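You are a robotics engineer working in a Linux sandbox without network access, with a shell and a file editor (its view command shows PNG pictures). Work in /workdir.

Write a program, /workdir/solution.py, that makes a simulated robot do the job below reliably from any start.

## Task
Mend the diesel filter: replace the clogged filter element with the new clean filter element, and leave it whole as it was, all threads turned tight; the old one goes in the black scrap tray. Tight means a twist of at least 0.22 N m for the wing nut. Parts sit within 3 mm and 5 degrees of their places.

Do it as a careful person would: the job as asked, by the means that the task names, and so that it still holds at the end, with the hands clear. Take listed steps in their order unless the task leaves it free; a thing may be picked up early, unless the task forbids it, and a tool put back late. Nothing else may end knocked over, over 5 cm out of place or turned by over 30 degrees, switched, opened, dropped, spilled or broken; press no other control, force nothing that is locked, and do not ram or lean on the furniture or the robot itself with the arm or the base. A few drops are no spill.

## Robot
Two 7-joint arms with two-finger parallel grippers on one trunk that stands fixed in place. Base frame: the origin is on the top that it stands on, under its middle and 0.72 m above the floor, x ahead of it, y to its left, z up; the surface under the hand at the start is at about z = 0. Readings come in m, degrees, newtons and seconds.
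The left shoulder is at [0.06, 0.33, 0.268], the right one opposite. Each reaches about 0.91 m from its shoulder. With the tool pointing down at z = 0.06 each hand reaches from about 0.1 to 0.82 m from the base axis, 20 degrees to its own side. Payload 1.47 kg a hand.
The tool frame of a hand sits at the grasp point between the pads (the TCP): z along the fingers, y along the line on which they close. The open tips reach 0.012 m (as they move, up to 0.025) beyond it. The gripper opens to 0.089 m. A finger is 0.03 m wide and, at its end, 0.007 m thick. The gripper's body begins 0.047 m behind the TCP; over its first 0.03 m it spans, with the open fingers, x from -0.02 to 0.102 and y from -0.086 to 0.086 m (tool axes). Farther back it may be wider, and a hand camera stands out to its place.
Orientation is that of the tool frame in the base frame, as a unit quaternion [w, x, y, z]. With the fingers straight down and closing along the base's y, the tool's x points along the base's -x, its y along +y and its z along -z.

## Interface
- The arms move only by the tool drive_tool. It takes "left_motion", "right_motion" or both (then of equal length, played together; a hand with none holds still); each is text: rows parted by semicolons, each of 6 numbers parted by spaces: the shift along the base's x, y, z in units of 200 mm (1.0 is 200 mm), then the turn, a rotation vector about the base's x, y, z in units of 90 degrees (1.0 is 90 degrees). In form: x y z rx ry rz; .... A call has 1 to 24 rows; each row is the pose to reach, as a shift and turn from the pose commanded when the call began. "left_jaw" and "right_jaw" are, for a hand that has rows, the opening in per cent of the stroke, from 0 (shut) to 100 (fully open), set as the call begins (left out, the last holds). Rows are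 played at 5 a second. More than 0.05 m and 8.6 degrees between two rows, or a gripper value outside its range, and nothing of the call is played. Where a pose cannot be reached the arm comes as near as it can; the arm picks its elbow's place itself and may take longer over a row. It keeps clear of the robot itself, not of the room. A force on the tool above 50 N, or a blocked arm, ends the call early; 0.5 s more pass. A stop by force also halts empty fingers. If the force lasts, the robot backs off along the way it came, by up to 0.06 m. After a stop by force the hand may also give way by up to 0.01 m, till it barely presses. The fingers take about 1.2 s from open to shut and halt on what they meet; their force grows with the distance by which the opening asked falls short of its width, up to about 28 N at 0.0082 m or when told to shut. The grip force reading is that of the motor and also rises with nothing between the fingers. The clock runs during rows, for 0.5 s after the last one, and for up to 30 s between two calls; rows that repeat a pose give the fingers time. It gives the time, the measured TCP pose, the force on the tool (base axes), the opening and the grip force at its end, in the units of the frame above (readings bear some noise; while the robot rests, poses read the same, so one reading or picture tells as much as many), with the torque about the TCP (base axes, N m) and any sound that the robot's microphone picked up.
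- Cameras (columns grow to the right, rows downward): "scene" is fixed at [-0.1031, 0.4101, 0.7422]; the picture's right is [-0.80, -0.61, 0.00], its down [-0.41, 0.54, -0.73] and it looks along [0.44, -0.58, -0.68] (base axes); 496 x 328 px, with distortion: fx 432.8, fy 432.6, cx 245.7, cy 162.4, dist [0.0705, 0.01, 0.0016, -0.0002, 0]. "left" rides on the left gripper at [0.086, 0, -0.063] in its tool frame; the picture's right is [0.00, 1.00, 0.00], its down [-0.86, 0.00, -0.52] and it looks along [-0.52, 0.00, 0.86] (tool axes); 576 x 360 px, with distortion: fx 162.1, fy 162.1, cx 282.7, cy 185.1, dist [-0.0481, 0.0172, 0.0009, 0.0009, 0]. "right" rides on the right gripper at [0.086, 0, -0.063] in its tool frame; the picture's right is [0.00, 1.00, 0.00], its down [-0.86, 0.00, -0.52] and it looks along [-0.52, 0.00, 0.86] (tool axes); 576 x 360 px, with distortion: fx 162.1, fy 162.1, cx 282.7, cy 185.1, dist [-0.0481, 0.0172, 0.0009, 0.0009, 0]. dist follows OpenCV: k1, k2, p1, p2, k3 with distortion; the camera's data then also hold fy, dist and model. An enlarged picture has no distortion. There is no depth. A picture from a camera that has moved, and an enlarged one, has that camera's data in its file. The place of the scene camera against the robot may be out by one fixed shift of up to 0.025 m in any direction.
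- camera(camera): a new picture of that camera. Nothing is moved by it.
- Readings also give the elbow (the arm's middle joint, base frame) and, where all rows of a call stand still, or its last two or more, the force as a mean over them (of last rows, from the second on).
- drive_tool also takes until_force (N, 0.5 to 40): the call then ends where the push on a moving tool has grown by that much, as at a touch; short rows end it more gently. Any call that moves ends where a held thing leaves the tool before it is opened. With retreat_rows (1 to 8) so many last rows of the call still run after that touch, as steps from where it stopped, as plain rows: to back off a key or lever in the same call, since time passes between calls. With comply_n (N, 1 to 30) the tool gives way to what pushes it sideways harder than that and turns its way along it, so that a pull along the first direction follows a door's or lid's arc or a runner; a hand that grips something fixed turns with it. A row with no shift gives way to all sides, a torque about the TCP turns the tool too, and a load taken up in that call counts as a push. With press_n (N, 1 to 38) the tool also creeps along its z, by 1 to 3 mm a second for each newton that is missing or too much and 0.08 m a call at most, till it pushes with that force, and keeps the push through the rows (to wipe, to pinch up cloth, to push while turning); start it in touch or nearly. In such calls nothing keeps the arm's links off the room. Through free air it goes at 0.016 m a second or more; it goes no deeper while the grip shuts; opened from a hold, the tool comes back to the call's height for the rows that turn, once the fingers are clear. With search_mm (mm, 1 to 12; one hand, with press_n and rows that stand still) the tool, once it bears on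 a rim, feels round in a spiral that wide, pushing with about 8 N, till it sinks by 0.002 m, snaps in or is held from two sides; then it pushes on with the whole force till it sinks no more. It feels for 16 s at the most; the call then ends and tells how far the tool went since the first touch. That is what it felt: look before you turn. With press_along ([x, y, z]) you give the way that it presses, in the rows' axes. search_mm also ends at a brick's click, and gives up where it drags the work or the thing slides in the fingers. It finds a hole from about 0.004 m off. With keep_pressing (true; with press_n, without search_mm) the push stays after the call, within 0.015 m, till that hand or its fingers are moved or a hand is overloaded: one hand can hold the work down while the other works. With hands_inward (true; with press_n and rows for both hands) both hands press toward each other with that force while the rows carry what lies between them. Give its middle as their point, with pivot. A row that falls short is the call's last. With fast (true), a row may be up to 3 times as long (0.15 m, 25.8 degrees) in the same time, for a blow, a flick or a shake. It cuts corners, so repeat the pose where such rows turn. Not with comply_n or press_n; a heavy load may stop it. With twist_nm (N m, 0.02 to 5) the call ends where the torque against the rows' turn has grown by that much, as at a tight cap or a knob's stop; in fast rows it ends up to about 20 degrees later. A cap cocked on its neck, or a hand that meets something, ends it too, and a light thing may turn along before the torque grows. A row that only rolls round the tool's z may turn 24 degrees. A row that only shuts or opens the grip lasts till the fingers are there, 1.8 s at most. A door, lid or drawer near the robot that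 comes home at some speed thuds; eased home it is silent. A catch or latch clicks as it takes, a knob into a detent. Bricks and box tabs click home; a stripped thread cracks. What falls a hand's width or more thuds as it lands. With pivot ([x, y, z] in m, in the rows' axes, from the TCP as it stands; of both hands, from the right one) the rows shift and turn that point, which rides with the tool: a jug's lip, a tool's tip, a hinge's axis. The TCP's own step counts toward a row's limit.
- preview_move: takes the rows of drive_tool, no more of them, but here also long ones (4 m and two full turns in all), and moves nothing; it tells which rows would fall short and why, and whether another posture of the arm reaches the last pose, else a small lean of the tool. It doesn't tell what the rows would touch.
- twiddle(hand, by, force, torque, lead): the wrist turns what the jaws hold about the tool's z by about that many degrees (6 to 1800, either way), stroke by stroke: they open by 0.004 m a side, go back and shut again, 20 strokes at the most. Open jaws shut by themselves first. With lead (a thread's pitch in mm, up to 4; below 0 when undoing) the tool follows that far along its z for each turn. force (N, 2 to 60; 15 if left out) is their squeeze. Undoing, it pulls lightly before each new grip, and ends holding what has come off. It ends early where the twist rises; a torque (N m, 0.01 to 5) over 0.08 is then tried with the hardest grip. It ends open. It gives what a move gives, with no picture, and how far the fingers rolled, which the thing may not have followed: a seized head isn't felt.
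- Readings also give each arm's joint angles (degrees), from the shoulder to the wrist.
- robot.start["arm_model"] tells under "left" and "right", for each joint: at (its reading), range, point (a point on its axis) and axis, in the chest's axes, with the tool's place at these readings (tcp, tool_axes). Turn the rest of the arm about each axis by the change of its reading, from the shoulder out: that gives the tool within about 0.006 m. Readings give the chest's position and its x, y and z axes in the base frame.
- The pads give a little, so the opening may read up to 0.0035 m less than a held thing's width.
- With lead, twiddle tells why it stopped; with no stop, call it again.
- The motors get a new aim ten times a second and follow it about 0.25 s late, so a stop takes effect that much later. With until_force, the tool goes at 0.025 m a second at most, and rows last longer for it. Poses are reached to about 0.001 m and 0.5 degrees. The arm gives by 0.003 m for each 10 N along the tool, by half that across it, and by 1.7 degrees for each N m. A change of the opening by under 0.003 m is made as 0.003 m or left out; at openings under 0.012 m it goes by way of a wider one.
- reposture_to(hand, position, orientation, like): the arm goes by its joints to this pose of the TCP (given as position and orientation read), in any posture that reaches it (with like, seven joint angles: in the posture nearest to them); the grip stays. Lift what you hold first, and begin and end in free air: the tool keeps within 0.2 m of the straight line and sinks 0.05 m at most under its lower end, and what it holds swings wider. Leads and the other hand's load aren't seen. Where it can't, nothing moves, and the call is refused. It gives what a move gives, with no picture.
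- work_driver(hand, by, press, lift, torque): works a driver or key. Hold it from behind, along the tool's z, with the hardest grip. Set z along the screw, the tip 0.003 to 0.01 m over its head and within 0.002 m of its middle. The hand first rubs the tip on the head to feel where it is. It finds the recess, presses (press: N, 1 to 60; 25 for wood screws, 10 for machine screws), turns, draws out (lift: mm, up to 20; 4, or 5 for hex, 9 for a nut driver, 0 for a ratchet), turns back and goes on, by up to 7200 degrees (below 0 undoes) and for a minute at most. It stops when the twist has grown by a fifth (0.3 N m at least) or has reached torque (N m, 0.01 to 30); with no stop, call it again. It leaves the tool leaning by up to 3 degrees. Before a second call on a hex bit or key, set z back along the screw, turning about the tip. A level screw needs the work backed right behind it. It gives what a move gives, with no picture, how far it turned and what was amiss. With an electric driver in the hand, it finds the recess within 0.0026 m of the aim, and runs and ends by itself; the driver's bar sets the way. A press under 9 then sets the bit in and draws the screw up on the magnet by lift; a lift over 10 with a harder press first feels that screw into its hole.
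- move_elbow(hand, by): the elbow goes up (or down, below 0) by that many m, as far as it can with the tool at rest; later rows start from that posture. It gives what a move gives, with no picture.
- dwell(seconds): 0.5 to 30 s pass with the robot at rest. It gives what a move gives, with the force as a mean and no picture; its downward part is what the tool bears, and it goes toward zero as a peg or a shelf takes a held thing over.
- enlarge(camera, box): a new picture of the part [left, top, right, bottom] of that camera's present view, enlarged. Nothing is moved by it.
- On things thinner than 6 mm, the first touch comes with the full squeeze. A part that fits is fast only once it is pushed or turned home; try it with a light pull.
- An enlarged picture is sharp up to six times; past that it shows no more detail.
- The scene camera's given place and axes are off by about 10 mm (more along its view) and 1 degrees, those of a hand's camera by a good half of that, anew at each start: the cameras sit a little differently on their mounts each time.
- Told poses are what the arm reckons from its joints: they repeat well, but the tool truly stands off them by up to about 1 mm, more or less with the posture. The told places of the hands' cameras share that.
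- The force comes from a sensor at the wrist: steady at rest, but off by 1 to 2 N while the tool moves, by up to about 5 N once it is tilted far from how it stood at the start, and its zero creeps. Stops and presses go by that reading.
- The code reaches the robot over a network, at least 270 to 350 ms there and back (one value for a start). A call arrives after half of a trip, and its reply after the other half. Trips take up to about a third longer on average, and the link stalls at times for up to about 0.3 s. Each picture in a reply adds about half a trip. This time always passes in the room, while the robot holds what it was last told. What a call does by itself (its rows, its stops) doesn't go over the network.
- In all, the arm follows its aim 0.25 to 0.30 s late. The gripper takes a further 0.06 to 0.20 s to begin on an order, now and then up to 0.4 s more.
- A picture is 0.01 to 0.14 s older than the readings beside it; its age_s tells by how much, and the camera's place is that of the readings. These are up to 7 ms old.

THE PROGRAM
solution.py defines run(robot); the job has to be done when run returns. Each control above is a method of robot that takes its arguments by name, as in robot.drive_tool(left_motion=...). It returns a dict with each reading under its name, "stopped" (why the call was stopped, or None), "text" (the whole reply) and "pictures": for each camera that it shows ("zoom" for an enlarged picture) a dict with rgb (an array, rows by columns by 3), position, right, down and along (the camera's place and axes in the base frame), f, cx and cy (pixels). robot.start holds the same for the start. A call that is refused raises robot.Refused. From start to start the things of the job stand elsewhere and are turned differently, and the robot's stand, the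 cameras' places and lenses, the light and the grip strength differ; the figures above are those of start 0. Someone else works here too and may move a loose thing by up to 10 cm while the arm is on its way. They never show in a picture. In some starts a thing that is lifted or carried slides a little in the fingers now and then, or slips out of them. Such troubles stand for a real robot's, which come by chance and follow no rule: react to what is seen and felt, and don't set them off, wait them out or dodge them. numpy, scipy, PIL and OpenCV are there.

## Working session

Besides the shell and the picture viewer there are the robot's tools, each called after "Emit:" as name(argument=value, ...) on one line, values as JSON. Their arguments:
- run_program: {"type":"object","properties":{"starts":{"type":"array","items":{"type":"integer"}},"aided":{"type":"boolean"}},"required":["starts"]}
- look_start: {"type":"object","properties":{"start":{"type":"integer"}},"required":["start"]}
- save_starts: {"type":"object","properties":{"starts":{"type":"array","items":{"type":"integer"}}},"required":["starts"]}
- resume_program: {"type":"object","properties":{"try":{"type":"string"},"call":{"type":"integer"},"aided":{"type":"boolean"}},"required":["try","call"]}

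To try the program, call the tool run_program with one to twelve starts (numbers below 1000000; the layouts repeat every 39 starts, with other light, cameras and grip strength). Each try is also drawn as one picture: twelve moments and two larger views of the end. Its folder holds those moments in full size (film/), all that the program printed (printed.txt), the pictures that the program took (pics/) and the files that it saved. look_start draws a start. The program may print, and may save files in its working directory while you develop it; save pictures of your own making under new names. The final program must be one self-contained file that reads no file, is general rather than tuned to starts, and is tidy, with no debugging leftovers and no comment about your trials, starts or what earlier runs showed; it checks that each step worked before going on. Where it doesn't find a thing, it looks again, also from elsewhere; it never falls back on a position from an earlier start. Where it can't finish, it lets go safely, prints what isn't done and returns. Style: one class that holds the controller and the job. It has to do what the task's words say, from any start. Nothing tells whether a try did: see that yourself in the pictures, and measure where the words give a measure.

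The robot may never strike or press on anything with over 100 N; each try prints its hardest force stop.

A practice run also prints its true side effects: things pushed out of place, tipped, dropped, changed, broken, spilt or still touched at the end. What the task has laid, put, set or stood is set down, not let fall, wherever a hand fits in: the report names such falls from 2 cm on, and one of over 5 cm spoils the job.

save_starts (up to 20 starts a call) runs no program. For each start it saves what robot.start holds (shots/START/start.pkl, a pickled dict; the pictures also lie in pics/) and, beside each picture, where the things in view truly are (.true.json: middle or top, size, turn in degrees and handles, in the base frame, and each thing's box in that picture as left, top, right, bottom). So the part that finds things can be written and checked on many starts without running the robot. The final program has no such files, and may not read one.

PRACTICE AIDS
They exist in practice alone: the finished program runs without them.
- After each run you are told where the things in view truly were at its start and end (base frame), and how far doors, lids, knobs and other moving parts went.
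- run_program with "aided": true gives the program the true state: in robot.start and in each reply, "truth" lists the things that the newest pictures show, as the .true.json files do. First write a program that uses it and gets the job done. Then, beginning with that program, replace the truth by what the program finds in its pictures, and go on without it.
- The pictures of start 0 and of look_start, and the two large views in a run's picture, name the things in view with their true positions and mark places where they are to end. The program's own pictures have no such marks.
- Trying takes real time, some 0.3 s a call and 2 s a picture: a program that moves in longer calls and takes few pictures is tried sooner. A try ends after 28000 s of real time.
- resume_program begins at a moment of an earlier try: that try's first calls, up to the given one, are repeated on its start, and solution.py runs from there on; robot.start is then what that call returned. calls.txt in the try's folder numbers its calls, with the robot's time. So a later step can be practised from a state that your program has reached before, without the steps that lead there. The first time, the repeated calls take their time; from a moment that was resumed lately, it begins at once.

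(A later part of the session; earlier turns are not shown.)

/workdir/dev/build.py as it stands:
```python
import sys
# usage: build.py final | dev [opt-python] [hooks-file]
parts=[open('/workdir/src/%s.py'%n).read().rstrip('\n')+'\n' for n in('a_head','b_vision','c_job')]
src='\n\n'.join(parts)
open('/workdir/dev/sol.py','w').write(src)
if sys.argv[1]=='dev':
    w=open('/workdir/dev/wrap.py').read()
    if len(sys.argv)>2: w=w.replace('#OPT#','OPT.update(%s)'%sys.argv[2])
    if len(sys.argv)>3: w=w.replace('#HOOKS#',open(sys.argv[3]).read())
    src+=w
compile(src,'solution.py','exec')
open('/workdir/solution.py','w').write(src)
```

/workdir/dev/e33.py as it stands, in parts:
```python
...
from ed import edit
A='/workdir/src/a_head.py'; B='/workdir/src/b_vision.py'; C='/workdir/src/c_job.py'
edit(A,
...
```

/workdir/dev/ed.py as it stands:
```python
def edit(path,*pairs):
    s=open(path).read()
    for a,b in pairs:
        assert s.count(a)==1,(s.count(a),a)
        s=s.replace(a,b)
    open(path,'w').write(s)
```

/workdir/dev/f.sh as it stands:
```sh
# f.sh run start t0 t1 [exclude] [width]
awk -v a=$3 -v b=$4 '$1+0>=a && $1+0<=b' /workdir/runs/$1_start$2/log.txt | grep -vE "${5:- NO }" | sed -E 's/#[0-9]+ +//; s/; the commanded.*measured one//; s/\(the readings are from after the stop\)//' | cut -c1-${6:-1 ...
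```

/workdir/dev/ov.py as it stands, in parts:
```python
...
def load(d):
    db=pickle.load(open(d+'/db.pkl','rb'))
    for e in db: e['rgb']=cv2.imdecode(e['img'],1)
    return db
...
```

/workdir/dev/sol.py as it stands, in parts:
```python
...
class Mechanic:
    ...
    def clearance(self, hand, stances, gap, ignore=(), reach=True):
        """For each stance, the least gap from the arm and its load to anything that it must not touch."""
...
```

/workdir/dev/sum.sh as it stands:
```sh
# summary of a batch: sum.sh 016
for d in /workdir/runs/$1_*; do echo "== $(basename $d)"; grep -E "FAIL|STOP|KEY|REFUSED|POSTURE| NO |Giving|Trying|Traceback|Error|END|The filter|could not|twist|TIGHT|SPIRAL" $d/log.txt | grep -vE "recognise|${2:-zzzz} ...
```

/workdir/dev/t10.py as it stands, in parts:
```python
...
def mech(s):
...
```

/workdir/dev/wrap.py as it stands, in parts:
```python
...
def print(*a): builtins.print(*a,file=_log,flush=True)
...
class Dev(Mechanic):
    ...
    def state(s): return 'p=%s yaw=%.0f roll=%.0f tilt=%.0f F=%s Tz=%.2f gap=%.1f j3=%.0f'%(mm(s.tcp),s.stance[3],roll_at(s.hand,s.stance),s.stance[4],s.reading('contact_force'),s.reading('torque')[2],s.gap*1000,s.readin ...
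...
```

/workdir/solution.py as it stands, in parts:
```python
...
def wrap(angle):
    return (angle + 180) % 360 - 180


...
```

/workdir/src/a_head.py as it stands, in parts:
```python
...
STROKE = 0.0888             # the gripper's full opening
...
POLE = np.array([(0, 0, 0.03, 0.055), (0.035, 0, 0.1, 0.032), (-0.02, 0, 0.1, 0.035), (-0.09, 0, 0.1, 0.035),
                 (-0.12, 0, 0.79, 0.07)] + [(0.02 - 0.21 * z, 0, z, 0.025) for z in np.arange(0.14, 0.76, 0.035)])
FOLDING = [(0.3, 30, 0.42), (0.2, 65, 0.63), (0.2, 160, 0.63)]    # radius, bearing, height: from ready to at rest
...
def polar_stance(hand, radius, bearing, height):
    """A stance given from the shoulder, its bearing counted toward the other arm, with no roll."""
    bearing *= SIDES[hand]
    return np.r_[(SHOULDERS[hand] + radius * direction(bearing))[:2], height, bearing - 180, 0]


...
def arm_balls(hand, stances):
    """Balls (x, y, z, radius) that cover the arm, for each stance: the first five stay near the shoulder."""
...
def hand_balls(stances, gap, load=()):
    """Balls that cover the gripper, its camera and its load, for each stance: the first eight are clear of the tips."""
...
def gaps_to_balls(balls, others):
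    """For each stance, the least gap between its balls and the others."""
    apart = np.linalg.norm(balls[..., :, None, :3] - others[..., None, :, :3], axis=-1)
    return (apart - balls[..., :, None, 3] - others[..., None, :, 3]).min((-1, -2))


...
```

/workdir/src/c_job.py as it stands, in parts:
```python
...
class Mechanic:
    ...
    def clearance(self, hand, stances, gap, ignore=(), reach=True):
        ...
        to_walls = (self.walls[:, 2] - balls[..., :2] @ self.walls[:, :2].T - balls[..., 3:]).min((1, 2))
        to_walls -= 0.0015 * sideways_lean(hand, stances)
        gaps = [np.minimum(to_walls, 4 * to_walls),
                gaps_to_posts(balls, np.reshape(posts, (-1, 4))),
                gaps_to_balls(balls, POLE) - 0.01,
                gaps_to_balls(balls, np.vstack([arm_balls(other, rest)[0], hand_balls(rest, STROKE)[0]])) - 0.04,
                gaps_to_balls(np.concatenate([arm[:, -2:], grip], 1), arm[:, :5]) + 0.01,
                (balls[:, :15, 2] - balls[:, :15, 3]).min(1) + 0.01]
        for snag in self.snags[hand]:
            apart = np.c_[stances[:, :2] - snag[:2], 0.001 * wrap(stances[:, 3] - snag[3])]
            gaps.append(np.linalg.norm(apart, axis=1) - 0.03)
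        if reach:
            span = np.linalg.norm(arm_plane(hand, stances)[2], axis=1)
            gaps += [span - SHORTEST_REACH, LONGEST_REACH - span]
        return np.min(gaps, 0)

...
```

```bash
cd /workdir && cat dev/wrap.py | head -150; cat dev/t10.py; cat dev/t17.py
```

```text
# ======== dev wrapper
import builtins, pickle, traceback, time
np.set_printoptions(precision=1, suppress=True, linewidth=250)
_log=open('log.txt','w')
def print(*a): builtins.print(*a,file=_log,flush=True)
NM={'filter':'filter bowl','tray':'black scrap tray','nut':'wing nut','lid':'filter lid','cup':'brass clamp cup','new':'clean filter element','old':'clogged filter element'}
OPT={}
#OPT#
def mm(v): return str(np.round(np.array(v,float)*1000,1).tolist()).replace(', ',' ')
class Dev(Mechanic):
    def __init__(s,robot):
        super().__init__(robot); s.truth={}; s.db=[]; s.depth=0; s.n=0; s.tag=''; s.take(robot.start); s.dropped=set(); s.wmin=(9,); s.dmax=(0,)
    def take(s,r):
        for t in r.get('truth') or []: s.truth[t['name']]=t
    def say(s,*a): print('%4.0f #%d'%(s.readings['clock'],s.n),' '*s.depth+' '.join(str(x) for x in a))
    def call(s,control,**k):
        try: r=super().call(control,**k)
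        except RuntimeError as e: s.say('REFUSED',control,e); raise
        s.n+=1; s.take(r)
        for key,v in r.items():
            if key in('text','pictures','truth','clock','stopped','arm_model','taken') or key.startswith(('chest','stopped')) or 'times;' in key or 'hardest press' in key or 'stops so far' in key or 'allow a turn' in key or 'first touch' in key: continue
            if key.split('_',1)[-1] in('position','orientation','contact_force','torque','finger_gap','grip_force','joint angles','elbow','mean force'): continue
            if control!='move_elbow': s.say('KEY',key,v)
        if 'search_mm' in k: s.say('SPIRAL',k['search_mm'],(r.get('stopped') or '')[28:110],[v for key,v in r.items() if 'first touch' in key],s.truth['filter bowl']['centre'] if s.truth else '')
        elif r.get('stopped') and 'asked' not in r['stopped']: s.say('STOP',r['stopped'][:150])
        if len(s.walls) and control!='enlarge':
            e=s.reading('elbow'); w=(s.walls[:,2]-s.walls[:,:2]@e[:2]).min(); dev=np.linalg.norm(e-arm_balls(s.hand,s.stance[None])[0,6,:3])
            if s.readings['clock']>25:
                if w<s.wmin[0]: s.wmin=(round(w,3),s.hand,s.tag,s.n)
                if dev>s.dmax[0]: s.dmax=(round(dev,3),s.hand,s.tag,s.n)
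        if control=='move_elbow': s.say('elbow',s.reading('joint angles'))
        return r
    def state(s): return 'p=%s yaw=%.0f roll=%.0f tilt=%.0f F=%s Tz=%.2f gap=%.1f j3=%.0f'%(mm(s.tcp),s.stance[3],roll_at(s.hand,s.stance),s.stance[4],s.reading('contact_force'),s.reading('torque')[2],s.gap*1000,s.reading('joint angles')[2])
    def err(s,name,pose):
        t=s.truth.get(NM[name])
        if not t or 'centre' not in t: return ''
        return 'err=%s tilt=%s'%(mm(middle_of(THINGS[name],pose)-t['centre']),t['tilt'])
    def look(s,point=None,size=0):
        v=super().look(point,size); v.idx=len(s.db)
        if OPT.get('db',1):
            d={k:x for k,x in v.picture.items() if k!='rgb'}; d.update(tag=s.tag,img=cv2.imencode('.jpg' if OPT.get('jpg') else '.png',v.picture['rgb'])[1],pose=(v.tcp,v.tool),gap=v.gap,truth=dict(s.truth),t=s.readings['clock'],mount=v.mount,stack=list(s.stack),fits=[],hand=s.hand); s.db.append(d)
        return v
    def convincing(s,view,name,fit,least=0.32):
        ok=super().convincing(view,name,fit,least)
        if s.db: s.db[view.idx]['fits'].append((name,fit.place.copy(),fit.axes.copy(),fit.score,ok))
        s.say('  fit[%d]'%view.idx,name,'ok' if ok else 'NO','s=%.2f c=%.2f'%(fit.score,colour_share(view,THINGS[name],fit)),mm(fit.place),'y%.0f t%.0f'%(heading(fit.axes[:,0]),np.degrees(np.arccos(np.clip(fit.axes[2,2],-1,1)))),s.err(name,fit))
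        return ok
    def easiest(s,hand,*a,**k):
        r=super().easiest(hand,*a,**k)
        if s.tag in('set_in_tray','set_aside'): s.say('  easiest',hand,mm(r[0][:3]),'roll %.0f tilt %.0f merit %.0f'%(roll_at(hand,r[0]),r[0][4],r[1]*1000))
        return r
    def best_hold(s,hand,name,ignore=()):
        h=super().best_hold(hand,name,ignore)
        if s.tag=='pick_up': s.say('  hold',h.purpose,mm(h.stance[:3]),'roll %.0f tilt %.0f release %.0f merit %.1f'%(roll_at(hand,h.stance),h.stance[4],h.release,h.merit*1000))
        return h
    def feel(s,stance,force=3,step=0.003):
        r=super().feel(stance,force,step); s.say('  feel',force,'to z %.1f'%(stance[2]*1000),'TOUCH' if r else 'free',s.state()); return r
    def twist(s):
        r=super().twist(); s.say('  twist %.2f'%r,s.state()); return r
    def wind(s,angle,step,**k):
        r=super().wind(angle,step,**k); s.say('  wind %.0f'%angle,r,s.state()); return r
    def shut_on(s,*w):
        try: super().shut_on(*w)
        finally: s.say('  shut',s.state())
    def see_load(s,**k):
        super().see_load(**k); s.say('  load',mm(s.load.place))
    def choose_hand(s,name,room_at=None):
        s.say('choose',name,{h:(round(1000*s.room_at_stud(h,name)),round(1000*s.room_at_tray(h,name))) for h in SIDES} if 'tray' in s.found else ''); super().choose_hand(name,room_at)
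    def calibrate_camera(s):
        super().calibrate_camera(); s.say('  mount',mm(s.mounts[s.hand]-s.lenses[s.hand].mount),'score %.2f'%s.found['filter'].score,s.err('filter',s.found['filter']))
    def follow(s,stances,*a,**k):
        st=np.atleast_2d(stances)
        if len(st)>3 and len(s.walls) and s.readings['clock']>25:
            r=s.clearance(s.hand,st,s.gap,[n for n in s.found if n!='tray' or s.tag=='set_down'] if st[:,2].min()<0.2 else (),reach=False)
            if r.min()<-0.008: s.say('  TIGHT %.0f'%(r.min()*1000),s.hand,mm(st[r.argmin(),:3]),st[r.argmin(),3:])
        return super().follow(stances,*a,**k)
    def swing_to(s,st):
        super().swing_to(st)
        if s.readings['clock']>40 and s.tag!='use': s.say('  swung',s.state(),s.reading('joint angles'))
#HOOKS#
def _trace(name):
    f=getattr(Dev,name)
    def g(s,*a,**k):
        s.say(name,*[x for x in a if isinstance(x,str)]); s.depth+=1; old,s.tag=s.tag,name
        try: return f(s,*a,**k)
        except RuntimeError as e:
            if not getattr(e,'told',0): s.say('FAIL',name,e,s.state()); e.told=1
            raise
        finally: s.depth-=1; s.tag=old
    setattr(Dev,name,g)
for _n in 'get_ready survey use recognise calibrate_camera take_off put_on tighten_nut unscrew_nut lift_from_stud fetch pick_up set_down set_aside set_in_tray slip_on_stud back_off leave'.split(): _trace(_n)
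def run(robot):
    t0=time.time(); d=Dev(robot)
    try: (getattr(d,OPT['main']) if 'main' in OPT else d.mend_filter)()
    except Exception: print(traceback.format_exc())
    print('END real %.0f cpu %.0f'%(time.time()-t0,time.process_time()),'elbow-wall',*d.wmin,'elbow-dev',*d.dmax)
    pickle.dump(d.db,open('db.pkl','wb')); pickle.dump({k:getattr(d,k) for k in('walls','bare','leaflet','found','mounts')},open('state.pkl','wb'))
import sys,json,pickle; sys.path.insert(0,'/workdir/dev')
from sol import *
np.set_printoptions(precision=3,suppress=True,linewidth=200)
class R:
    Refused=Exception
def mech(s):
    th={}
    for c in ('scene','left','right'):
        for t in json.load(open(f'/workdir/shots/{s}/pics/000_{c}.true.json'))['things']: th[t['name']]=t
    r=R(); r.start=pickle.load(open(f'/workdir/shots/{s}/start.pkl','rb'))
    m=Mechanic(r)
    for v in m.lenses.values(): m.bare|=bare_bench(v,MAP)
    m.walls=find_walls(m.bare)
    for k,n in (('filter','filter bowl'),('new','clean filter element'),('tray','black scrap tray')):
        if n in th: m.found[k]=make_pose(np.r_[th[n]['centre'][:2],0],turn(UP,th[n]['yaw']))
    return m,th
if __name__=='__main__':
  for s in range(39):
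    m,th=mech(s)
    out='%2d new %s'%(s,m.found['new'].place[:2] if 'new' in m.found else None)
    for h in SIDES:
        out+=' | '+h[0]
        if 'filter' in m.found: out+=' stud %3.0f nut %3.0f'%(1000*m.easiest(h,m.stud_stances('new'),0.073,['filter'])[1],1000*m.stroke_middle(h)[1])
        if 'tray' in m.found: out+=' tray %4.0f'%(1000*m.room_at_tray(h))
        if 'new' in m.found:
            st,w=grasps(THINGS['new'],m.found['new']); b,me=m.easiest(h,st,w+0.025,['new']); b0,me0=m.easiest(h,st[:36],w+0.025,['new'])
            out+=' new0 %4.0f new %4.0f roll %4.0f tilt %3.0f'%(me0*1000,me*1000,roll_at(h,b),b[4])
    print(out)
import sys; sys.path.insert(0,'/workdir/dev')
from t10 import *
for s in range(39):
    m,th=mech(s)
    out='%2d'%s
    for h in SIDES:
        out+=' | '+h[0]
        if 'filter' in m.found: out+=' stud %4.0f nut %4.0f'%(1000*m.room_at_stud(h,'new'),1000*m.room_at_stud(h,'nut'))
        if 'tray' in m.found: out+=' tray %4.0f'%(1000*m.room_at_tray(h,'old'))
        if 'new' in m.found:
            b=m.best_hold(h,'new')
            out+=' new %7s %5.0f roll %4.0f tilt %3.0f'%(b.purpose,b.merit*1000,roll_at(h,b.stance),b.stance[4])
    print(out)
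```

```bash
cd /workdir && python3 dev/build.py final >/dev/null; cat > dev/t18.py <<'E'
import sys; sys.path.insert(0,'/workdir/dev')
from t10 import *
m,th=mech(35)
st=pickle.load(open('runs/035_start113/state.pkl','rb'))
for k,v in st.items(): setattr(m,k,v)
m.hand='right'
rest=polar_stance('left',*FOLDING[-1])[None]
print(arm_balls('left',rest)[0]); print(hand_balls(rest,STROKE)[0][:4])
for p in [(255.5,237.9,206),(255.5,237.4,349),(245,210,400),(237.7,185.2,445.9),(232,170,463),(227,153,480)]:
    s=np.array([[*np.array(p)/1000,-49.9,0]])
    arm,grip=arm_balls('right',s),hand_balls(s,0.078)
    balls=np.concatenate([arm[:,5:],grip],1)
    print(p,m.clearance('right',s,0.078,reach=False),gaps_to_balls(balls,np.vstack([arm_balls('left',rest)[0],hand_balls(rest,STROKE)[0]])),gaps_to_balls(balls,POLE))
E
python3 dev/t18.py; sh dev/f.sh 035 113 425 470; ls runs/035_start113 runs/035_start113/film
```

```text
[[ 0.06   0.33   0.058  0.06 ]
 [ 0.06   0.33   0.158  0.05 ]
 [ 0.06   0.33   0.268  0.06 ]
 [ 0.031  0.41   0.268  0.052]
 [ 0.049  0.39   0.357  0.05 ]
 [ 0.081  0.338  0.46   0.06 ]
 [ 0.093  0.342  0.564  0.052]
 [ 0.118  0.271  0.564  0.05 ]
 [ 0.036  0.311  0.689  0.06 ]
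 [-0.     0.249  0.799  0.045]
 [-0.031  0.217  0.877  0.04 ]
 [-0.057  0.288  0.877  0.045]]
[[-0.209  0.232  0.696  0.02 ]
 [-0.184  0.241  0.74   0.016]
 [-0.128  0.262  0.81   0.047]
 [-0.128  0.262  0.88   0.047]]
(255.5, 237.9, 206) [0.023] [0.063] [0.167]
(255.5, 237.4, 349) [0.009] [0.049] [0.176]
(245, 210, 400) [-0.002] [0.038] [0.18]
(237.7, 185.2, 445.9) [-0.025] [0.015] [0.183]
(232, 170, 463) [-0.033] [0.007] [0.184]
(227, 153, 480) [-0.033] [0.007] [0.186]
 426 fit[37] new ok s=0.79 c=0.95 [255.6 237.7 0.0] y-0 t0 err=[-0.4 -0.3 -0.5] tilt=0
 431 feel 3 to z 85.5 TOUCH p=[255.5 238.0 91.5] yaw=-110 roll=1 tilt=-0 F=[0.1 0.  1. ] Tz=-0.02 gap=78.1 j3=23
 431 FAIL pick_up the open fingers have met something p=[255.5 238.0 91.5] yaw=-110 roll=1 tilt=-0 F=[0.1 0.  1. ] Tz=-0.02 gap=78.1 j3=23
 431 back_off
 432 TIGHT -24 right [255.4 238.0 91.4] [-109.8   -0.1]
 435 put_on new
 435 choose new {'right': (35, 3), 'left': (35, 5)}
 435 use right
 435 fetch new
 435 pick_up new
 435 hold fitting [255.6 237.7 85.5] roll -59 tilt 0 release 0 merit 24.5
 435 TIGHT -23 right [255.4 238.0 206.0] [-106.6    0. ]
 441 elbow [ 50.9  32.1  25.1  90.8 -14.9  60.5 -50. ]
 441 FAIL pick_up the clean element is not where it was p=[255.5 237.9 140.6] yaw=-50 roll=-59 tilt=0 F=[0.1 0.4 0.2] Tz=-0.02 gap=78.1 j3=25
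 441 back_off
 445 TIGHT -30 right [255.5 237.9 140.5] [-49.9   0.1]
 447 TIGHT -30 right [255.5 237.4 349.0] [-49.9   0.1]
 449 KEY right hand out of reach, approached as far as the arm can row 8 (row 8: the arm would meet the other arm; short by 0.008 m and 0.0 degrees)
 449 back_off
 450 TIGHT -30 right [237.7 185.2 445.9] [-49.9   0.1]
 452 TIGHT -33 right [227.1 153.3 480.5] [-49.9  -0.1]
 453 KEY right hand out of reach, approached as far as the arm can row 1 (row 1: the arm would meet the other arm; short by 0.032 m and 0.0 degrees)
 453 back_off
 454 TIGHT -30 right [237.9 184.6 446.0] [-49.9  -0.1]
 455 TIGHT -33 right [227.4 154.0 480.3] [-49.9   0.1]
 456 KEY right hand out of reach, approached as far as the arm can row 1 (row 1: the arm would meet the other arm; short by 0.032 m and 0.0 degrees)
 456 back_off
 458 TIGHT -30 right [238.0 184.6 446.0] [-49.9   0.1]
 459 TIGHT -33 right [227.4 154.0 480.3] [-49.9   0.1]
 460 KEY right hand out of reach, approached as far as the arm can row 1 (row 1: the arm would meet the other arm; short by 0.032 m and 0.0 degrees)
 460 back_off
 461 TIGHT -30 right [238.0 184.6 446.0] [-49.9   0.1]
 462 TIGHT -33 right [227.4 154.0 480.3] [-49.9   0.1]
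 464 KEY right hand out of reach, approached as far as the arm can row 1 (row 1: the arm would meet the other arm; short by 0.032 m and 0.0 degrees)
 464 back_off
 465 TIGHT -30 right [238.0 184.6 446.0] [-49.9   0.1]
 466 TIGHT -33 right [227.4 154.0 480.3] [-49.9   0.1]
 467 KEY right hand out of reach, approached as far as the arm can row 1 (row 1: the arm would meet the other arm; short by 0.032 m and 0.0 degrees)
 467 leave
 467 back_off
 468 TIGHT -30 right [238.0 184.6 446.0] [-49.9   0.1]
 469 TIGHT -30 right [238.0 184.6 446.0] [-49.9   0.1]
runs/035_start113:
calls.txt
db.pkl
film
film.png
log.txt
pics
printed.txt
solution.py
state.pkl

runs/035_start113/film:
00_0s.png
01_24s.png
02_50s.png
03_76s.png
04_102s.png
05_131s.png
06_166s.png
07_207s.png
08_258s.png
09_319s.png
10_400s.png
11_471s.png
```

```bash
cd /workdir && cp -r src src_v6 && python3 - <<'E'
import sys; sys.path.insert(0,'dev')
from ed import edit
edit('src/c_job.py',
('''        for snag in self.snags[hand]:
            apart = np.c_[stances[:, :2] - snag[:2], 0.001 * wrap(stances[:, 3] - snag[3])]
            gaps.append(np.linalg.norm(apart, axis=1) - 0.03)
''','''        for snag in self.snags[hand]:       # a snag rules out a goal at any height, but a route only near its own
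            apart = np.c_[(stances - snag)[:, :2 if reach else 3], 0.001 * wrap(stances[:, 3] - snag[3])]
            gaps.append(np.linalg.norm(apart, axis=1) - 0.03)
'''))
E
python3 dev/build.py dev "dict(jpg=1)"; grep -c "SPIRAL offset" solution.py; cat dev/build.py
```

```text
0
import sys
# usage: build.py final | dev [opt-python] [hooks-file]
parts=[open('/workdir/src/%s.py'%n).read().rstrip('\n')+'\n' for n in('a_head','b_vision','c_job')]
src='\n\n'.join(parts)
open('/workdir/dev/sol.py','w').write(src)
if sys.argv[1]=='dev':
    w=open('/workdir/dev/wrap.py').read()
    if len(sys.argv)>2: w=w.replace('#OPT#','OPT.update(%s)'%sys.argv[2])
    if len(sys.argv)>3: w=w.replace('#HOOKS#',open(sys.argv[3]).read())
    src+=w
compile(src,'solution.py','exec')
open('/workdir/solution.py','w').write(src)
```

Emit:
run_program(starts=[113,126,127,128,129,130,131,132,133,134,135,136], aided=true)

```text
start 113: the program ran to its end; ended at 919 s after 490 calls; force stops 0; side effects: none; picture: runs/036_start113/film.png
truly, at the start (base frame, m): filter bowl middle [0.234, 0.049, 0.076], turned -164.0 degrees; clean filter element middle [0.256, 0.238, 0.038], turned -69.0 degrees; filter lid middle [0.234, 0.049, 0.091], turned -164.0 degrees; wing nut middle [0.234, 0.049, 0.147], turned -164.0 degrees; scrap top [0.198, -0.203, 0.004], turned -70.0 degrees; leaflet middle [0.568, -0.045, 0.133], turned -107.0 degrees; black scrap tray middle [0.198, -0.203, 0.02], turned -70.0 degrees
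truly, at the end (base frame, m): filter bowl middle [0.234, 0.05, 0.076], turned -164.0 degrees; clean filter element middle [0.234, 0.051, 0.06], turned -72.0 degrees; filter lid middle [0.234, 0.05, 0.091], turned -164.0 degrees; wing nut middle [0.234, 0.05, 0.147], turned -54.0 degrees; clogged filter element middle [0.211, -0.179, 0.042], turned 172.0 degrees; scrap top [0.198, -0.203, 0.004], turned -70.0 degrees; black scrap tray middle [0.198, -0.203, 0.02], turned -70.0 degrees; leaflet middle [0.568, -0.045, 0.133], turned -107.0 degrees

start 126: the program ran to its end; ended at 1034 s after 522 calls; force stops 0; side effects: none; picture: runs/036_start126/film.png
truly, at the start (base frame, m): filter bowl middle [0.177, 0.005, 0.076], turned -70.0 degrees; clean filter element middle [0.095, 0.185, 0.038], turned -51.0 degrees; filter lid middle [0.177, 0.005, 0.091], turned -70.0 degrees; wing nut middle [0.177, 0.005, 0.147], turned -70.0 degrees; scrap top [0.091, -0.192, 0.004], turned -90.0 degrees; leaflet middle [0.486, 0.144, 0.133], turned -80.0 degrees
truly, at the end (base frame, m): filter bowl middle [0.178, 0.005, 0.076], turned -70.0 degrees; clean filter element middle [0.178, 0.005, 0.06], turned 89.0 degrees; filter lid middle [0.178, 0.005, 0.091], turned -74.0 degrees; wing nut middle [0.178, 0.005, 0.147], turned -5.0 degrees; clogged filter element middle [0.071, -0.173, 0.042], turned -136.0 degrees; black scrap tray middle [0.091, -0.192, 0.02], turned -90.0 degrees; leaflet middle [0.486, 0.144, 0.133], turned -80.0 degrees

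start 127: the program ran to its end; ended at 1152 s after 565 calls; force stops 0; side effects: none; picture: runs/036_start127/film.png
truly, at the start (base frame, m): filter bowl middle [0.178, -0.041, 0.076], turned -82.0 degrees; clean filter element middle [0.267, 0.15, 0.038], turned -166.0 degrees; filter lid middle [0.178, -0.041, 0.091], turned -82.0 degrees; wing nut middle [0.178, -0.041, 0.147], turned -82.0 degrees; scrap top [0.23, -0.233, 0.004], turned -80.0 degrees; black scrap tray middle [0.23, -0.233, 0.02], turned -80.0 degrees; leaflet middle [0.551, -0.128, 0.133], turned -93.0 degrees
truly, at the end (base frame, m): filter bowl middle [0.178, -0.04, 0.076], turned -82.0 degrees; clean filter element middle [0.178, -0.04, 0.06], turned -168.0 degrees; filter lid middle [0.179, -0.04, 0.091], turned -81.0 degrees; wing nut middle [0.178, -0.04, 0.147], turned 136.0 degrees; clogged filter element middle [0.246, -0.212, 0.042], turned -123.0 degrees; scrap top [0.23, -0.233, 0.004], turned -80.0 degrees; black scrap tray middle [0.23, -0.233, 0.02], turned -80.0 degrees; leaflet middle [0.551, -0.128, 0.133], turned -93.0 degrees

start 128: the program ran to its end; ended at 1177 s after 559 calls; force stops 0; side effects: none; picture: runs/036_start128/film.png
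truly, at the start (base frame, m): filter bowl middle [0.212, -0.012, 0.076], turned -74.0 degrees; clean filter element middle [0.161, 0.148, 0.038], turned -39.0 degrees; filter lid middle [0.212, -0.012, 0.091], turned -74.0 degrees; wing nut middle [0.212, -0.012, 0.147], turned -74.0 degrees; scrap top [0.241, -0.247, 0.004], turned -59.0 degrees; leaflet middle [0.555, -0.101, 0.133], turned -89.0 degrees; black scrap tray middle [0.241, -0.247, 0.02], turned -59.0 degrees
truly, at the end (base frame, m): filter bowl middle [0.212, -0.011, 0.076], turned -75.0 degrees; filter lid middle [0.212, -0.011, 0.091], turned -78.0 degrees; wing nut middle [0.212, -0.011, 0.147], turned -2.0 degrees; clogged filter element middle [0.268, -0.253, 0.042], turned -120.0 degrees; scrap top [0.241, -0.247, 0.004], turned -59.0 degrees; black scrap tray middle [0.241, -0.247, 0.02], turned -59.0 degrees; leaflet middle [0.555, -0.101, 0.133], turned -89.0 degrees

start 129: the program ran to its end; ended at 971 s after 503 calls; force stops 0; side effects: none; picture: runs/036_start129/film.png
truly, at the start (base frame, m): filter bowl middle [0.165, -0.179, 0.076], turned -35.0 degrees; clean filter element middle [0.102, -0.019, 0.038], turned 140.0 degrees; filter lid middle [0.165, -0.179, 0.091], turned -35.0 degrees; wing nut middle [0.165, -0.179, 0.147], turned -35.0 degrees; scrap top [0.329, -0.362, 0.004], turned -85.0 degrees; leaflet middle [0.5, -0.053, 0.133], turned -48.0 degrees; black scrap tray middle [0.329, -0.362, 0.02], turned -85.0 degrees
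truly, at the end (base frame, m): filter bowl middle [0.165, -0.179, 0.076], turned -35.0 degrees; filter lid middle [0.166, -0.179, 0.091], turned -35.0 degrees; wing nut middle [0.165, -0.179, 0.147], turned 118.0 degrees; clogged filter element middle [0.329, -0.363, 0.042], turned -95.0 degrees; scrap top [0.329, -0.362, 0.004], turned -85.0 degrees; black scrap tray middle [0.329, -0.362, 0.02], turned -85.0 degrees; leaflet middle [0.5, -0.053, 0.133], turned -48.0 degrees

start 130: the program ran to its end; ended at 940 s after 480 calls; force stops 0; side effects: none; picture: runs/036_start130/film.png
truly, at the start (base frame, m): filter bowl middle [0.229, -0.253, 0.076], turned -61.0 degrees; clean filter element middle [0.347, -0.135, 0.038], turned -58.0 degrees; filter lid middle [0.229, -0.253, 0.091], turned -61.0 degrees; wing nut middle [0.229, -0.253, 0.147], turned -61.0 degrees; scrap top [0.467, -0.313, 0.004], turned -54.0 degrees; leaflet middle [0.532, -0.014, 0.133], turned -25.0 degrees
truly, at the end (base frame, m): filter bowl middle [0.229, -0.253, 0.076], turned -61.0 degrees; clean filter element middle [0.229, -0.253, 0.06], turned -69.0 degrees; filter lid middle [0.228, -0.253, 0.091], turned -61.0 degrees; wing nut middle [0.229, -0.253, 0.147], turned 79.0 degrees; clogged filter element middle [0.475, -0.315, 0.042], turned -74.0 degrees; scrap top [0.467, -0.313, 0.004], turned -54.0 degrees; black scrap tray middle [0.467, -0.313, 0.02], turned -54.0 degrees

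start 131: the program ran to its end; ended at 1211 s after 581 calls; force stops 0; side effects: none; picture: runs/036_start131/film.png
truly, at the start (base frame, m): filter bowl middle [0.277, 0.112, 0.076], turned -146.0 degrees; clean filter element middle [0.187, 0.334, 0.038], turned -49.0 degrees; filter lid middle [0.277, 0.112, 0.091], turned -146.0 degrees; wing nut middle [0.277, 0.112, 0.147], turned -146.0 degrees; scrap top [0.124, -0.154, 0.004], turned -71.0 degrees; leaflet middle [0.551, -0.018, 0.133], turned -77.0 degrees; black scrap tray middle [0.124, -0.154, 0.02], turned -71.0 degrees
truly, at the end (base frame, m): filter bowl middle [0.28, 0.111, 0.076], turned -146.0 degrees; filter lid middle [0.28, 0.111, 0.091], turned -149.0 degrees; wing nut middle [0.28, 0.111, 0.147], turned -156.0 degrees; clogged filter element middle [0.136, -0.13, 0.042], turned -177.0 degrees; scrap top [0.124, -0.154, 0.004], turned -71.0 degrees; leaflet middle [0.551, -0.018, 0.133], turned -77.0 degrees; black scrap tray middle [0.124, -0.154, 0.02], turned -71.0 degrees

start 132: the program ran to its end; ended at 902 s after 469 calls; force stops 0; side effects: none; picture: runs/036_start132/film.png
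truly, at the start (base frame, m): filter bowl middle [0.171, -0.006, 0.076], turned -134.0 degrees; clean filter element middle [0.335, 0.15, 0.038], turned 2.0 degrees; filter lid middle [0.171, -0.006, 0.091], turned -134.0 degrees; wing nut middle [0.171, -0.006, 0.147], turned -134.0 degrees; scrap top [0.254, -0.297, 0.004], turned -94.0 degrees; leaflet middle [0.571, 0.079, 0.133], turned -96.0 degrees; black scrap tray middle [0.254, -0.297, 0.02], turned -94.0 degrees
truly, at the end (base frame, m): filter bowl middle [0.17, -0.006, 0.076], turned -134.0 degrees; clean filter element middle [0.171, -0.005, 0.06], turned 9.0 degrees; filter lid middle [0.17, -0.005, 0.091], turned -133.0 degrees; wing nut middle [0.17, -0.006, 0.147], turned -47.0 degrees; clogged filter element middle [0.275, -0.277, 0.042], turned 180.0 degrees; scrap top [0.254, -0.297, 0.004], turned -94.0 degrees; black scrap tray middle [0.254, -0.297, 0.02], turned -94.0 degrees

start 133: the program ran to its end; ended at 1005 s after 504 calls; force stops 0; side effects: none; picture: runs/036_start133/film.png
truly, at the start (base frame, m): filter bowl middle [0.291, -0.255, 0.076], turned -135.0 degrees; clean filter element middle [0.221, -0.08, 0.038], turned -107.0 degrees; filter lid middle [0.291, -0.255, 0.091], turned -135.0 degrees; wing nut middle [0.291, -0.255, 0.147], turned -135.0 degrees; scrap top [0.236, -0.474, 0.004], turned -81.0 degrees; black scrap tray middle [0.236, -0.474, 0.02], turned -81.0 degrees; leaflet middle [0.629, -0.318, 0.133], turned -95.0 degrees
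truly, at the end (base frame, m): filter bowl middle [0.288, -0.256, 0.076], turned -135.0 degrees; clean filter element middle [0.288, -0.256, 0.06], turned -122.0 degrees; filter lid middle [0.288, -0.256, 0.091], turned -134.0 degrees; wing nut middle [0.288, -0.256, 0.147], turned -101.0 degrees; clogged filter element middle [0.24, -0.493, 0.042], turned 160.0 degrees; scrap top [0.236, -0.474, 0.004], turned -81.0 degrees; black scrap tray middle [0.236, -0.474, 0.02], turned -81.0 degrees; leaflet middle [0.629, -0.318, 0.133], turned -95.0 degrees

start 134: the program ran to its end; ended at 1062 s after 546 calls; force stops 0; side effects: none; picture: runs/036_start134/film.png
truly, at the start (base frame, m): filter bowl middle [0.148, -0.15, 0.076], turned -116.0 degrees; clean filter element middle [0.303, -0.233, 0.038], turned 44.0 degrees; filter lid middle [0.148, -0.15, 0.091], turned -116.0 degrees; wing nut middle [0.148, -0.15, 0.147], turned -116.0 degrees; scrap top [0.278, -0.417, 0.004], turned -102.0 degrees; black scrap tray middle [0.278, -0.417, 0.02], turned -102.0 degrees; leaflet middle [0.612, -0.118, 0.133], turned -81.0 degrees
truly, at the end (base frame, m): filter bowl middle [0.147, -0.15, 0.076], turned -116.0 degrees; clean filter element middle [0.146, -0.149, 0.06], turned 95.0 degrees; filter lid middle [0.147, -0.149, 0.091], turned -120.0 degrees; wing nut middle [0.147, -0.15, 0.147], turned -52.0 degrees; clogged filter element middle [0.28, -0.417, 0.042], turned 169.0 degrees; scrap top [0.278, -0.417, 0.004], turned -102.0 degrees; black scrap tray middle [0.278, -0.417, 0.02], turned -102.0 degrees

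start 135: the program ran to its end; ended at 1061 s after 513 calls; force stops 0; side effects: none; picture: runs/036_start135/film.png
truly, at the start (base frame, m): filter bowl middle [0.203, 0.105, 0.076], turned -126.0 degrees; clean filter element middle [0.224, 0.304, 0.038], turned -35.0 degrees; filter lid middle [0.203, 0.105, 0.091], turned -126.0 degrees; wing nut middle [0.203, 0.105, 0.147], turned -126.0 degrees; scrap top [0.174, -0.114, 0.004], turned -97.0 degrees; leaflet middle [0.523, -0.076, 0.133], turned -108.0 degrees; black scrap tray middle [0.174, -0.114, 0.02], turned -97.0 degrees
truly, at the end (base frame, m): filter bowl middle [0.202, 0.102, 0.076], turned -126.0 degrees; clean filter element middle [0.201, 0.103, 0.06], turned 110.0 degrees; filter lid middle [0.201, 0.102, 0.091], turned -126.0 degrees; wing nut middle [0.202, 0.102, 0.147], turned -42.0 degrees; clogged filter element middle [0.194, -0.1, 0.042], turned -135.0 degrees; scrap top [0.174, -0.114, 0.004], turned -97.0 degrees; black scrap tray middle [0.174, -0.114, 0.02], turned -97.0 degrees; leaflet middle [0.523, -0.076, 0.133], turned -108.0 degrees

start 136: the program ran to its end; ended at 917 s after 468 calls; force stops 0; side effects: none; picture: runs/036_start136/film.png
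truly, at the start (base frame, m): filter bowl middle [0.252, -0.278, 0.076], turned -44.0 degrees; clean filter element middle [0.269, -0.06, 0.038], turned -133.0 degrees; filter lid middle [0.252, -0.278, 0.091], turned -44.0 degrees; wing nut middle [0.252, -0.278, 0.147], turned -44.0 degrees; scrap top [0.448, -0.471, 0.004], turned -53.0 degrees; leaflet middle [0.563, -0.041, 0.133], turned -65.0 degrees; black scrap tray middle [0.448, -0.471, 0.02], turned -53.0 degrees
truly, at the end (base frame, m): filter bowl middle [0.252, -0.278, 0.076], turned -44.0 degrees; clean filter element middle [0.252, -0.277, 0.06], turned -167.0 degrees; filter lid middle [0.252, -0.277, 0.091], turned -45.0 degrees; wing nut middle [0.252, -0.278, 0.147], turned 81.0 degrees; clogged filter element middle [0.451, -0.47, 0.042], turned -78.0 degrees; scrap top [0.448, -0.471, 0.004], turned -53.0 degrees; black scrap tray middle [0.448, -0.471, 0.02], turned -53.0 degrees
```

```bash
cd /workdir; sh dev/sum.sh 036 "twist| NO " 200; grep -h "twist" runs/036_*/log.txt | awk '{print $3,$4}' | tr '\n' ' ' | cut -c1-1500
```

```text
== 036_start113
 524 #275   SPIRAL 4 ): it sank and bears again, or is held from two sides; the commanded pose is now t [[-0.0003, -0.0005, -0.0526]] [0.234, 0.049, 0.076]
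The filter has its clean element and is tight; the clogged element is in the scrap tray.
END real 1305 cpu 48 elbow-wall 0.168 right set_in_tray 215 elbow-dev 0.091 right set_in_tray 214
== 036_start126
 479 #249      TIGHT -19 left [71.2 -172.1 270.5] [-315.    0.]
 483 #250      TIGHT -14 left [71.2 -172.1 257.6] [-315.    0.]
 498 #256      TIGHT -11 left [71.3 -172.3 205.0] [-315.    -0.1]
The filter has its clean element and is tight; the clogged element is in the scrap tray.
END real 1390 cpu 57 elbow-wall 0.158 right set_down 206 elbow-dev 0.077 left pick_up 327
== 036_start127
 305 #160    KEY heard thud
 305 #160    STOP stopped in row 5 (right hand): the held thing left the tool; the commanded pose is now the measured one
 305 #160    FAIL set_down the part has slipped from the fingers p=[350.1 70.2 125.2] yaw=-96 roll=-30 tilt=-0 F=[0.2 0.6 0.4] Tz=0.01 gap=0.0 j3=2
Trying again: the part has slipped from the fingers.
 417 #213   STOP stopped in row 7 (right hand): the held thing left the tool; the commanded pose is now the measured one
 417 #213   FAIL lift_from_stud the part has slipped from the fingers p=[178.6 -40.3 237.3] yaw=-110 roll=-2 tilt=0 F=[0.2 0.2 0.3] Tz=0.00 gap=25.5 j3=12
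Trying again: the part has slipped from the fingers.
 693 #345   KEY heard thud
 693 #345   STOP stopped in row 12 (right hand): the held thing left the tool; the commanded pose is now the measured one
 693 #345   FAIL slip_on_stud the part has slipped from the fingers p=[379.6 -140.0 268.0] yaw=-129 roll=-20 tilt=0 F=[0.2 0.6 0.2] Tz=0.01 gap=0.0 j3=16
Trying again: the part has slipped from the fingers.
 739 #364    STOP stopped in row 3 (right hand): the held thing left the tool; the commanded pose is now the measured one
 739 #364    FAIL pick_up the part has slipped from the fingers p=[394.9 -153.5 52.6] yaw=-10 roll=-142 tilt=0 F=[-0.1  0.2  0.5] Tz=0.00 gap=0.0 j3=-37
Trying again: the part has slipped from the fingers.
 741 #365    TIGHT -10 right [394.9 -153.5 52.5] [-10.   0.]
The filter has its clean element and is tight; the clogged element is in the scrap tray.
END real 1437 cpu 88 elbow-wall 0.187 right slip_on_stud 300 elbow-dev 0.107 right put_on 348
== 036_start128
 534 #270   SPIRAL 4 ): it sank and bears again, or is held from two sides; the commanded pose is now t [[-0.0001, -0.0011, -0.0527]] [0.212, -0.012, 0.076]
 616 #312    FAIL pick_up the fingers have missed their hold p=[359.6 130.0 26.5] yaw=-114 roll=-9 tilt=-0 F=[-0.3 -0.2  0.2] Tz=0.00 gap=0.0 j3=13
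Trying again: the fingers have missed their hold.
 618 #313    TIGHT -29 right [359.6 130.0 26.4] [-114.1   -0.1]
 674 #341    FAIL pick_up the wing nut is not where it was p=[358.6 129.2 81.5] yaw=-294 roll=80 tilt=-0 F=[-0.3 -1.1  0.5] Tz=0.00 gap=42.8 j3=-7
Trying again: the wing nut is not where it was.
 858 #392   SPIRAL 4 : it sank and bears again, or is held from two sides; the commanded pose is now th [[-0.0012, 0.0, -0.0085]] [0.212, -0.012, 0.076]
The filter has its clean element and is tight; the clogged element is in the scrap tray.
END real 1618 cpu 159 elbow-wall 0.189 right set_in_tray 209 elbow-dev 0.09 left slip_on_stud 380
== 036_start129
 467 #239     TIGHT -14 right [101.8 -19.5 138.0] [-199.6    0.2]
The filter has its clean element and is tight; the clogged element is in the scrap tray.
END real 1357 cpu 52 elbow-wall 0.555 right slip_on_stud 242 elbow-dev 0.189 right calibrate_camera 40
== 036_start130
 536 #272   SPIRAL 4 ): it sank and bears again, or is held from two sides; the commanded pose is now t [[-0.0007, -0.0009, -0.053]] [0.229, -0.253, 0.076]
 594 #303   SPIRAL 4 ): it sank and bears again, or is held from two sides; the commanded pose is now t [[-0.0011, -0.0011, -0.0342]] [0.229, -0.253, 0.076]
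 650 #336   SPIRAL 4 ): it sank and bears again, or is held from two sides; the commanded pose is now t [[-0.0011, -0.0007, -0.0085]] [0.229, -0.253, 0.076]
The filter has its clean element and is tight; the clogged element is in the scrap tray.
END real 1344 cpu 48 elbow-wall 0.646 right pick_up 257 elbow-dev 0.206 right unscrew_nut 59
== 036_start131
 309 #160    KEY heard thud
 309 #160    STOP stopped in row 12 (right hand): the held thing left the tool; the commanded pose is now the measured one
 309 #160    FAIL set_down the part has slipped from the fingers p=[320.7 -59.1 266.9] yaw=-111 roll=-23 tilt=0 F=[-0.4 -0.1  0.3] Tz=-0.03 gap=0.0 j3=28
Trying again: the part has slipped from the fingers.
 720 #361   KEY heard thud
 720 #361   STOP stopped in row 3 (left hand): the held thing left the tool; the commanded pose is now the measured one
 720 #361   FAIL slip_on_stud the part has slipped from the fingers p=[303.1 -9.4 268.2] yaw=-194 roll=-41 tilt=0 F=[ 0.4 -0.1  0.5] Tz=0.00 gap=0.0 j3=6
Trying again: the part has slipped from the fingers.
 821 #401    KEY the left forearm leant on something, up to 19 N 
 821 #401    STOP stopped in row 16 (left hand): the arm was blocked; the commanded pose is now the measured one
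 821 #401    FAIL set_down stopped in row 16 (left hand): the arm was blocked; the commanded pose is now the measured one p=[304.9 -79.2 46.5] yaw=-239 roll=0 tilt=60 F=[ 0.6 -0.6 -0.4] Tz=-0.03 gap=4
Trying again: stopped in row 16 (left hand): the arm was blocked; the commanded pose is now the measured one.
 821 #401    TIGHT -30 left [304.9 -79.2 46.5] [-239.2   60. ]
 849 #411    KEY the left forearm leant on something, up to 25 N 
 849 #411    STOP stopped in row 6 (left hand): the arm was blocked (forearm on something outside); the commanded pose is now the measured one
 849 #411    FAIL set_down stopped in row 6 (left hand): the arm was blocked (forearm on something outside); the commanded pose is now the measured one p=[274.3 -99.4 33.4] yaw=-243 roll=-0 tilt=60 F=
Trying again: stopped in row 6 (left hand): the arm was blocked (forearm on something outside); the commanded pose is now the measured one.
 849 #411    TIGHT -30 left [274.3 -99.4 33.4] [-243.3   60.1]
 852 #412  KEY the left forearm leant on something, up to 6 N 
The filter has its clean element and is tight; the clogged element is in the scrap tray.
END real 1528 cpu 87 elbow-wall 0.215 right use 207 elbow-dev 0.094 left tighten_nut 462
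== 036_start132
The filter has its clean element and is tight; the clogged element is in the scrap tray.
END real 1275 cpu 47 elbow-wall 0.186 right set_in_tray 203 elbow-dev 0.097 right set_in_tray 203
== 036_start133
 446 #224    FAIL pick_up the open fingers have met something p=[221.0 -79.1 91.0] yaw=-120 roll=-2 tilt=-0 F=[-0.2  0.4  0.7] Tz=0.01 gap=78.0 j3=20
Trying again: the open fingers have met something.
 447 #225    TIGHT -23 right [221.0 -79.1 91.0] [-120.3    0. ]
 458 #231    FAIL pick_up the clean element is not where it was p=[219.9 -80.5 140.4] yaw=-190 roll=67 tilt=-0 F=[-0.3  0.   0.3] Tz=0.00 gap=78.0 j3=15
Trying again: the clean element is not where it was.
 690 #342   SPIRAL 4 ): it sank and bears again, or is held from two sides; the commanded pose is now t [[-0.0028, -0.0016, -0.0005]] [0.288, -0.257, 0.076]
The filter has its clean element and is tight; the clogged element is in the scrap tray.
END real 1399 cpu 59 elbow-wall 0.344 right calibrate_camera 37 elbow-dev 0.146 right unscrew_nut 60
== 036_start134
 709 #354   SPIRAL 4 ): it sank and bears again, or is held from two sides; the commanded pose is now t [[-0.0005, -0.001, -0.0139]] [0.148, -0.15, 0.076]
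 761 #386   SPIRAL 4 ): it sank and bears again, or is held from two sides; the commanded pose is now t [[0.0002, -0.001, -0.0079]] [0.147, -0.15, 0.076]
The filter has its clean element and is tight; the clogged element is in the scrap tray.
END real 1546 cpu 161 elbow-wall 0.25 right calibrate_camera 76 elbow-dev 0.168 right calibrate_camera 90
== 036_start135
 495 #241    FAIL pick_up the fingers have missed their hold p=[399.2 -389.7 85.1] yaw=-200 roll=10 tilt=-0 F=[-0.5  0.1 -0.4] Tz=0.00 gap=0.0 j3=-2
Trying again: the fingers have missed their hold.
 497 #242    TIGHT -28 right [399.3 -389.7 85.1] [-199.9   -0.3]
 505 #246    FAIL pick_up the clean element is not where it was p=[400.1 -390.5 140.5] yaw=-270 roll=80 tilt=0 F=[-0.6  0.3  0.1] Tz=0.00 gap=78.0 j3=10
Trying again: the clean element is not where it was.
 760 #363   SPIRAL 4  [[-0.0001, -0.003, -0.0014]] [0.202, 0.102, 0.076]
The filter has its clean element and is tight; the clogged element is in the scrap tray.
END real 1433 cpu 60 elbow-wall 0.134 right set_in_tray 204 elbow-dev 0.075 right set_in_tray 203
== 036_start136
The filter has its clean element and is tight; the clogged element is in the scrap tray.
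END real 1266 cpu 46 elbow-wall 0.628 right pick_up 253 elbow-dev 0.186 right slip_on_stud 311
twist 0.16 twist 0.15 twist 0.20 twist 0.25 twist 0.17 twist 0.35 twist 0.38 twist 0.52 twist 0.13 twist 0.17 twist 0.24 twist 0.30 twist 0.34 twist 0.38 twist 0.43 twist 0.09 twist 0.20 twist 0.15 twist 0.25 twist 0.31 twist 0.42 twist 0.07 twist 0.15 twist 0.17 twist 0.20 twist 0.30 twist 0.28 twist 0.40 twist 0.48 twist 0.12 twist 0.15 twist 0.18 twist 0.25 twist 0.30 twist 0.31 twist 0.36 twist 0.46 twist 0.05 twist 0.14 twist 0.17 twist 0.24 twist 0.28 twist 0.34 twist 0.41 twist 0.20 twist 0.16 twist 0.25 twist 0.25 twist 0.42 twist 0.08 twist 0.20 twist 0.22 twist 0.31 twist 0.36 twist 0.30 twist 0.46 twist 0.11 twist 0.16 twist 0.14 twist 0.20 twist 0.27 twist 0.34 twist 0.32 twist 0.43 twist 0.13 twist 0.17 twist 0.23 twist 0.25 twist 0.31 twist 0.38 twist 0.45 twist -0.07 twist 0.15 twist 0.27 twist 0.25 twist 0.31 twist 0.31 twist 0.46 twist 0.18 twist 0.21 twist 0.23 twist 0.31 twist 0.29 twist 0.42 
```

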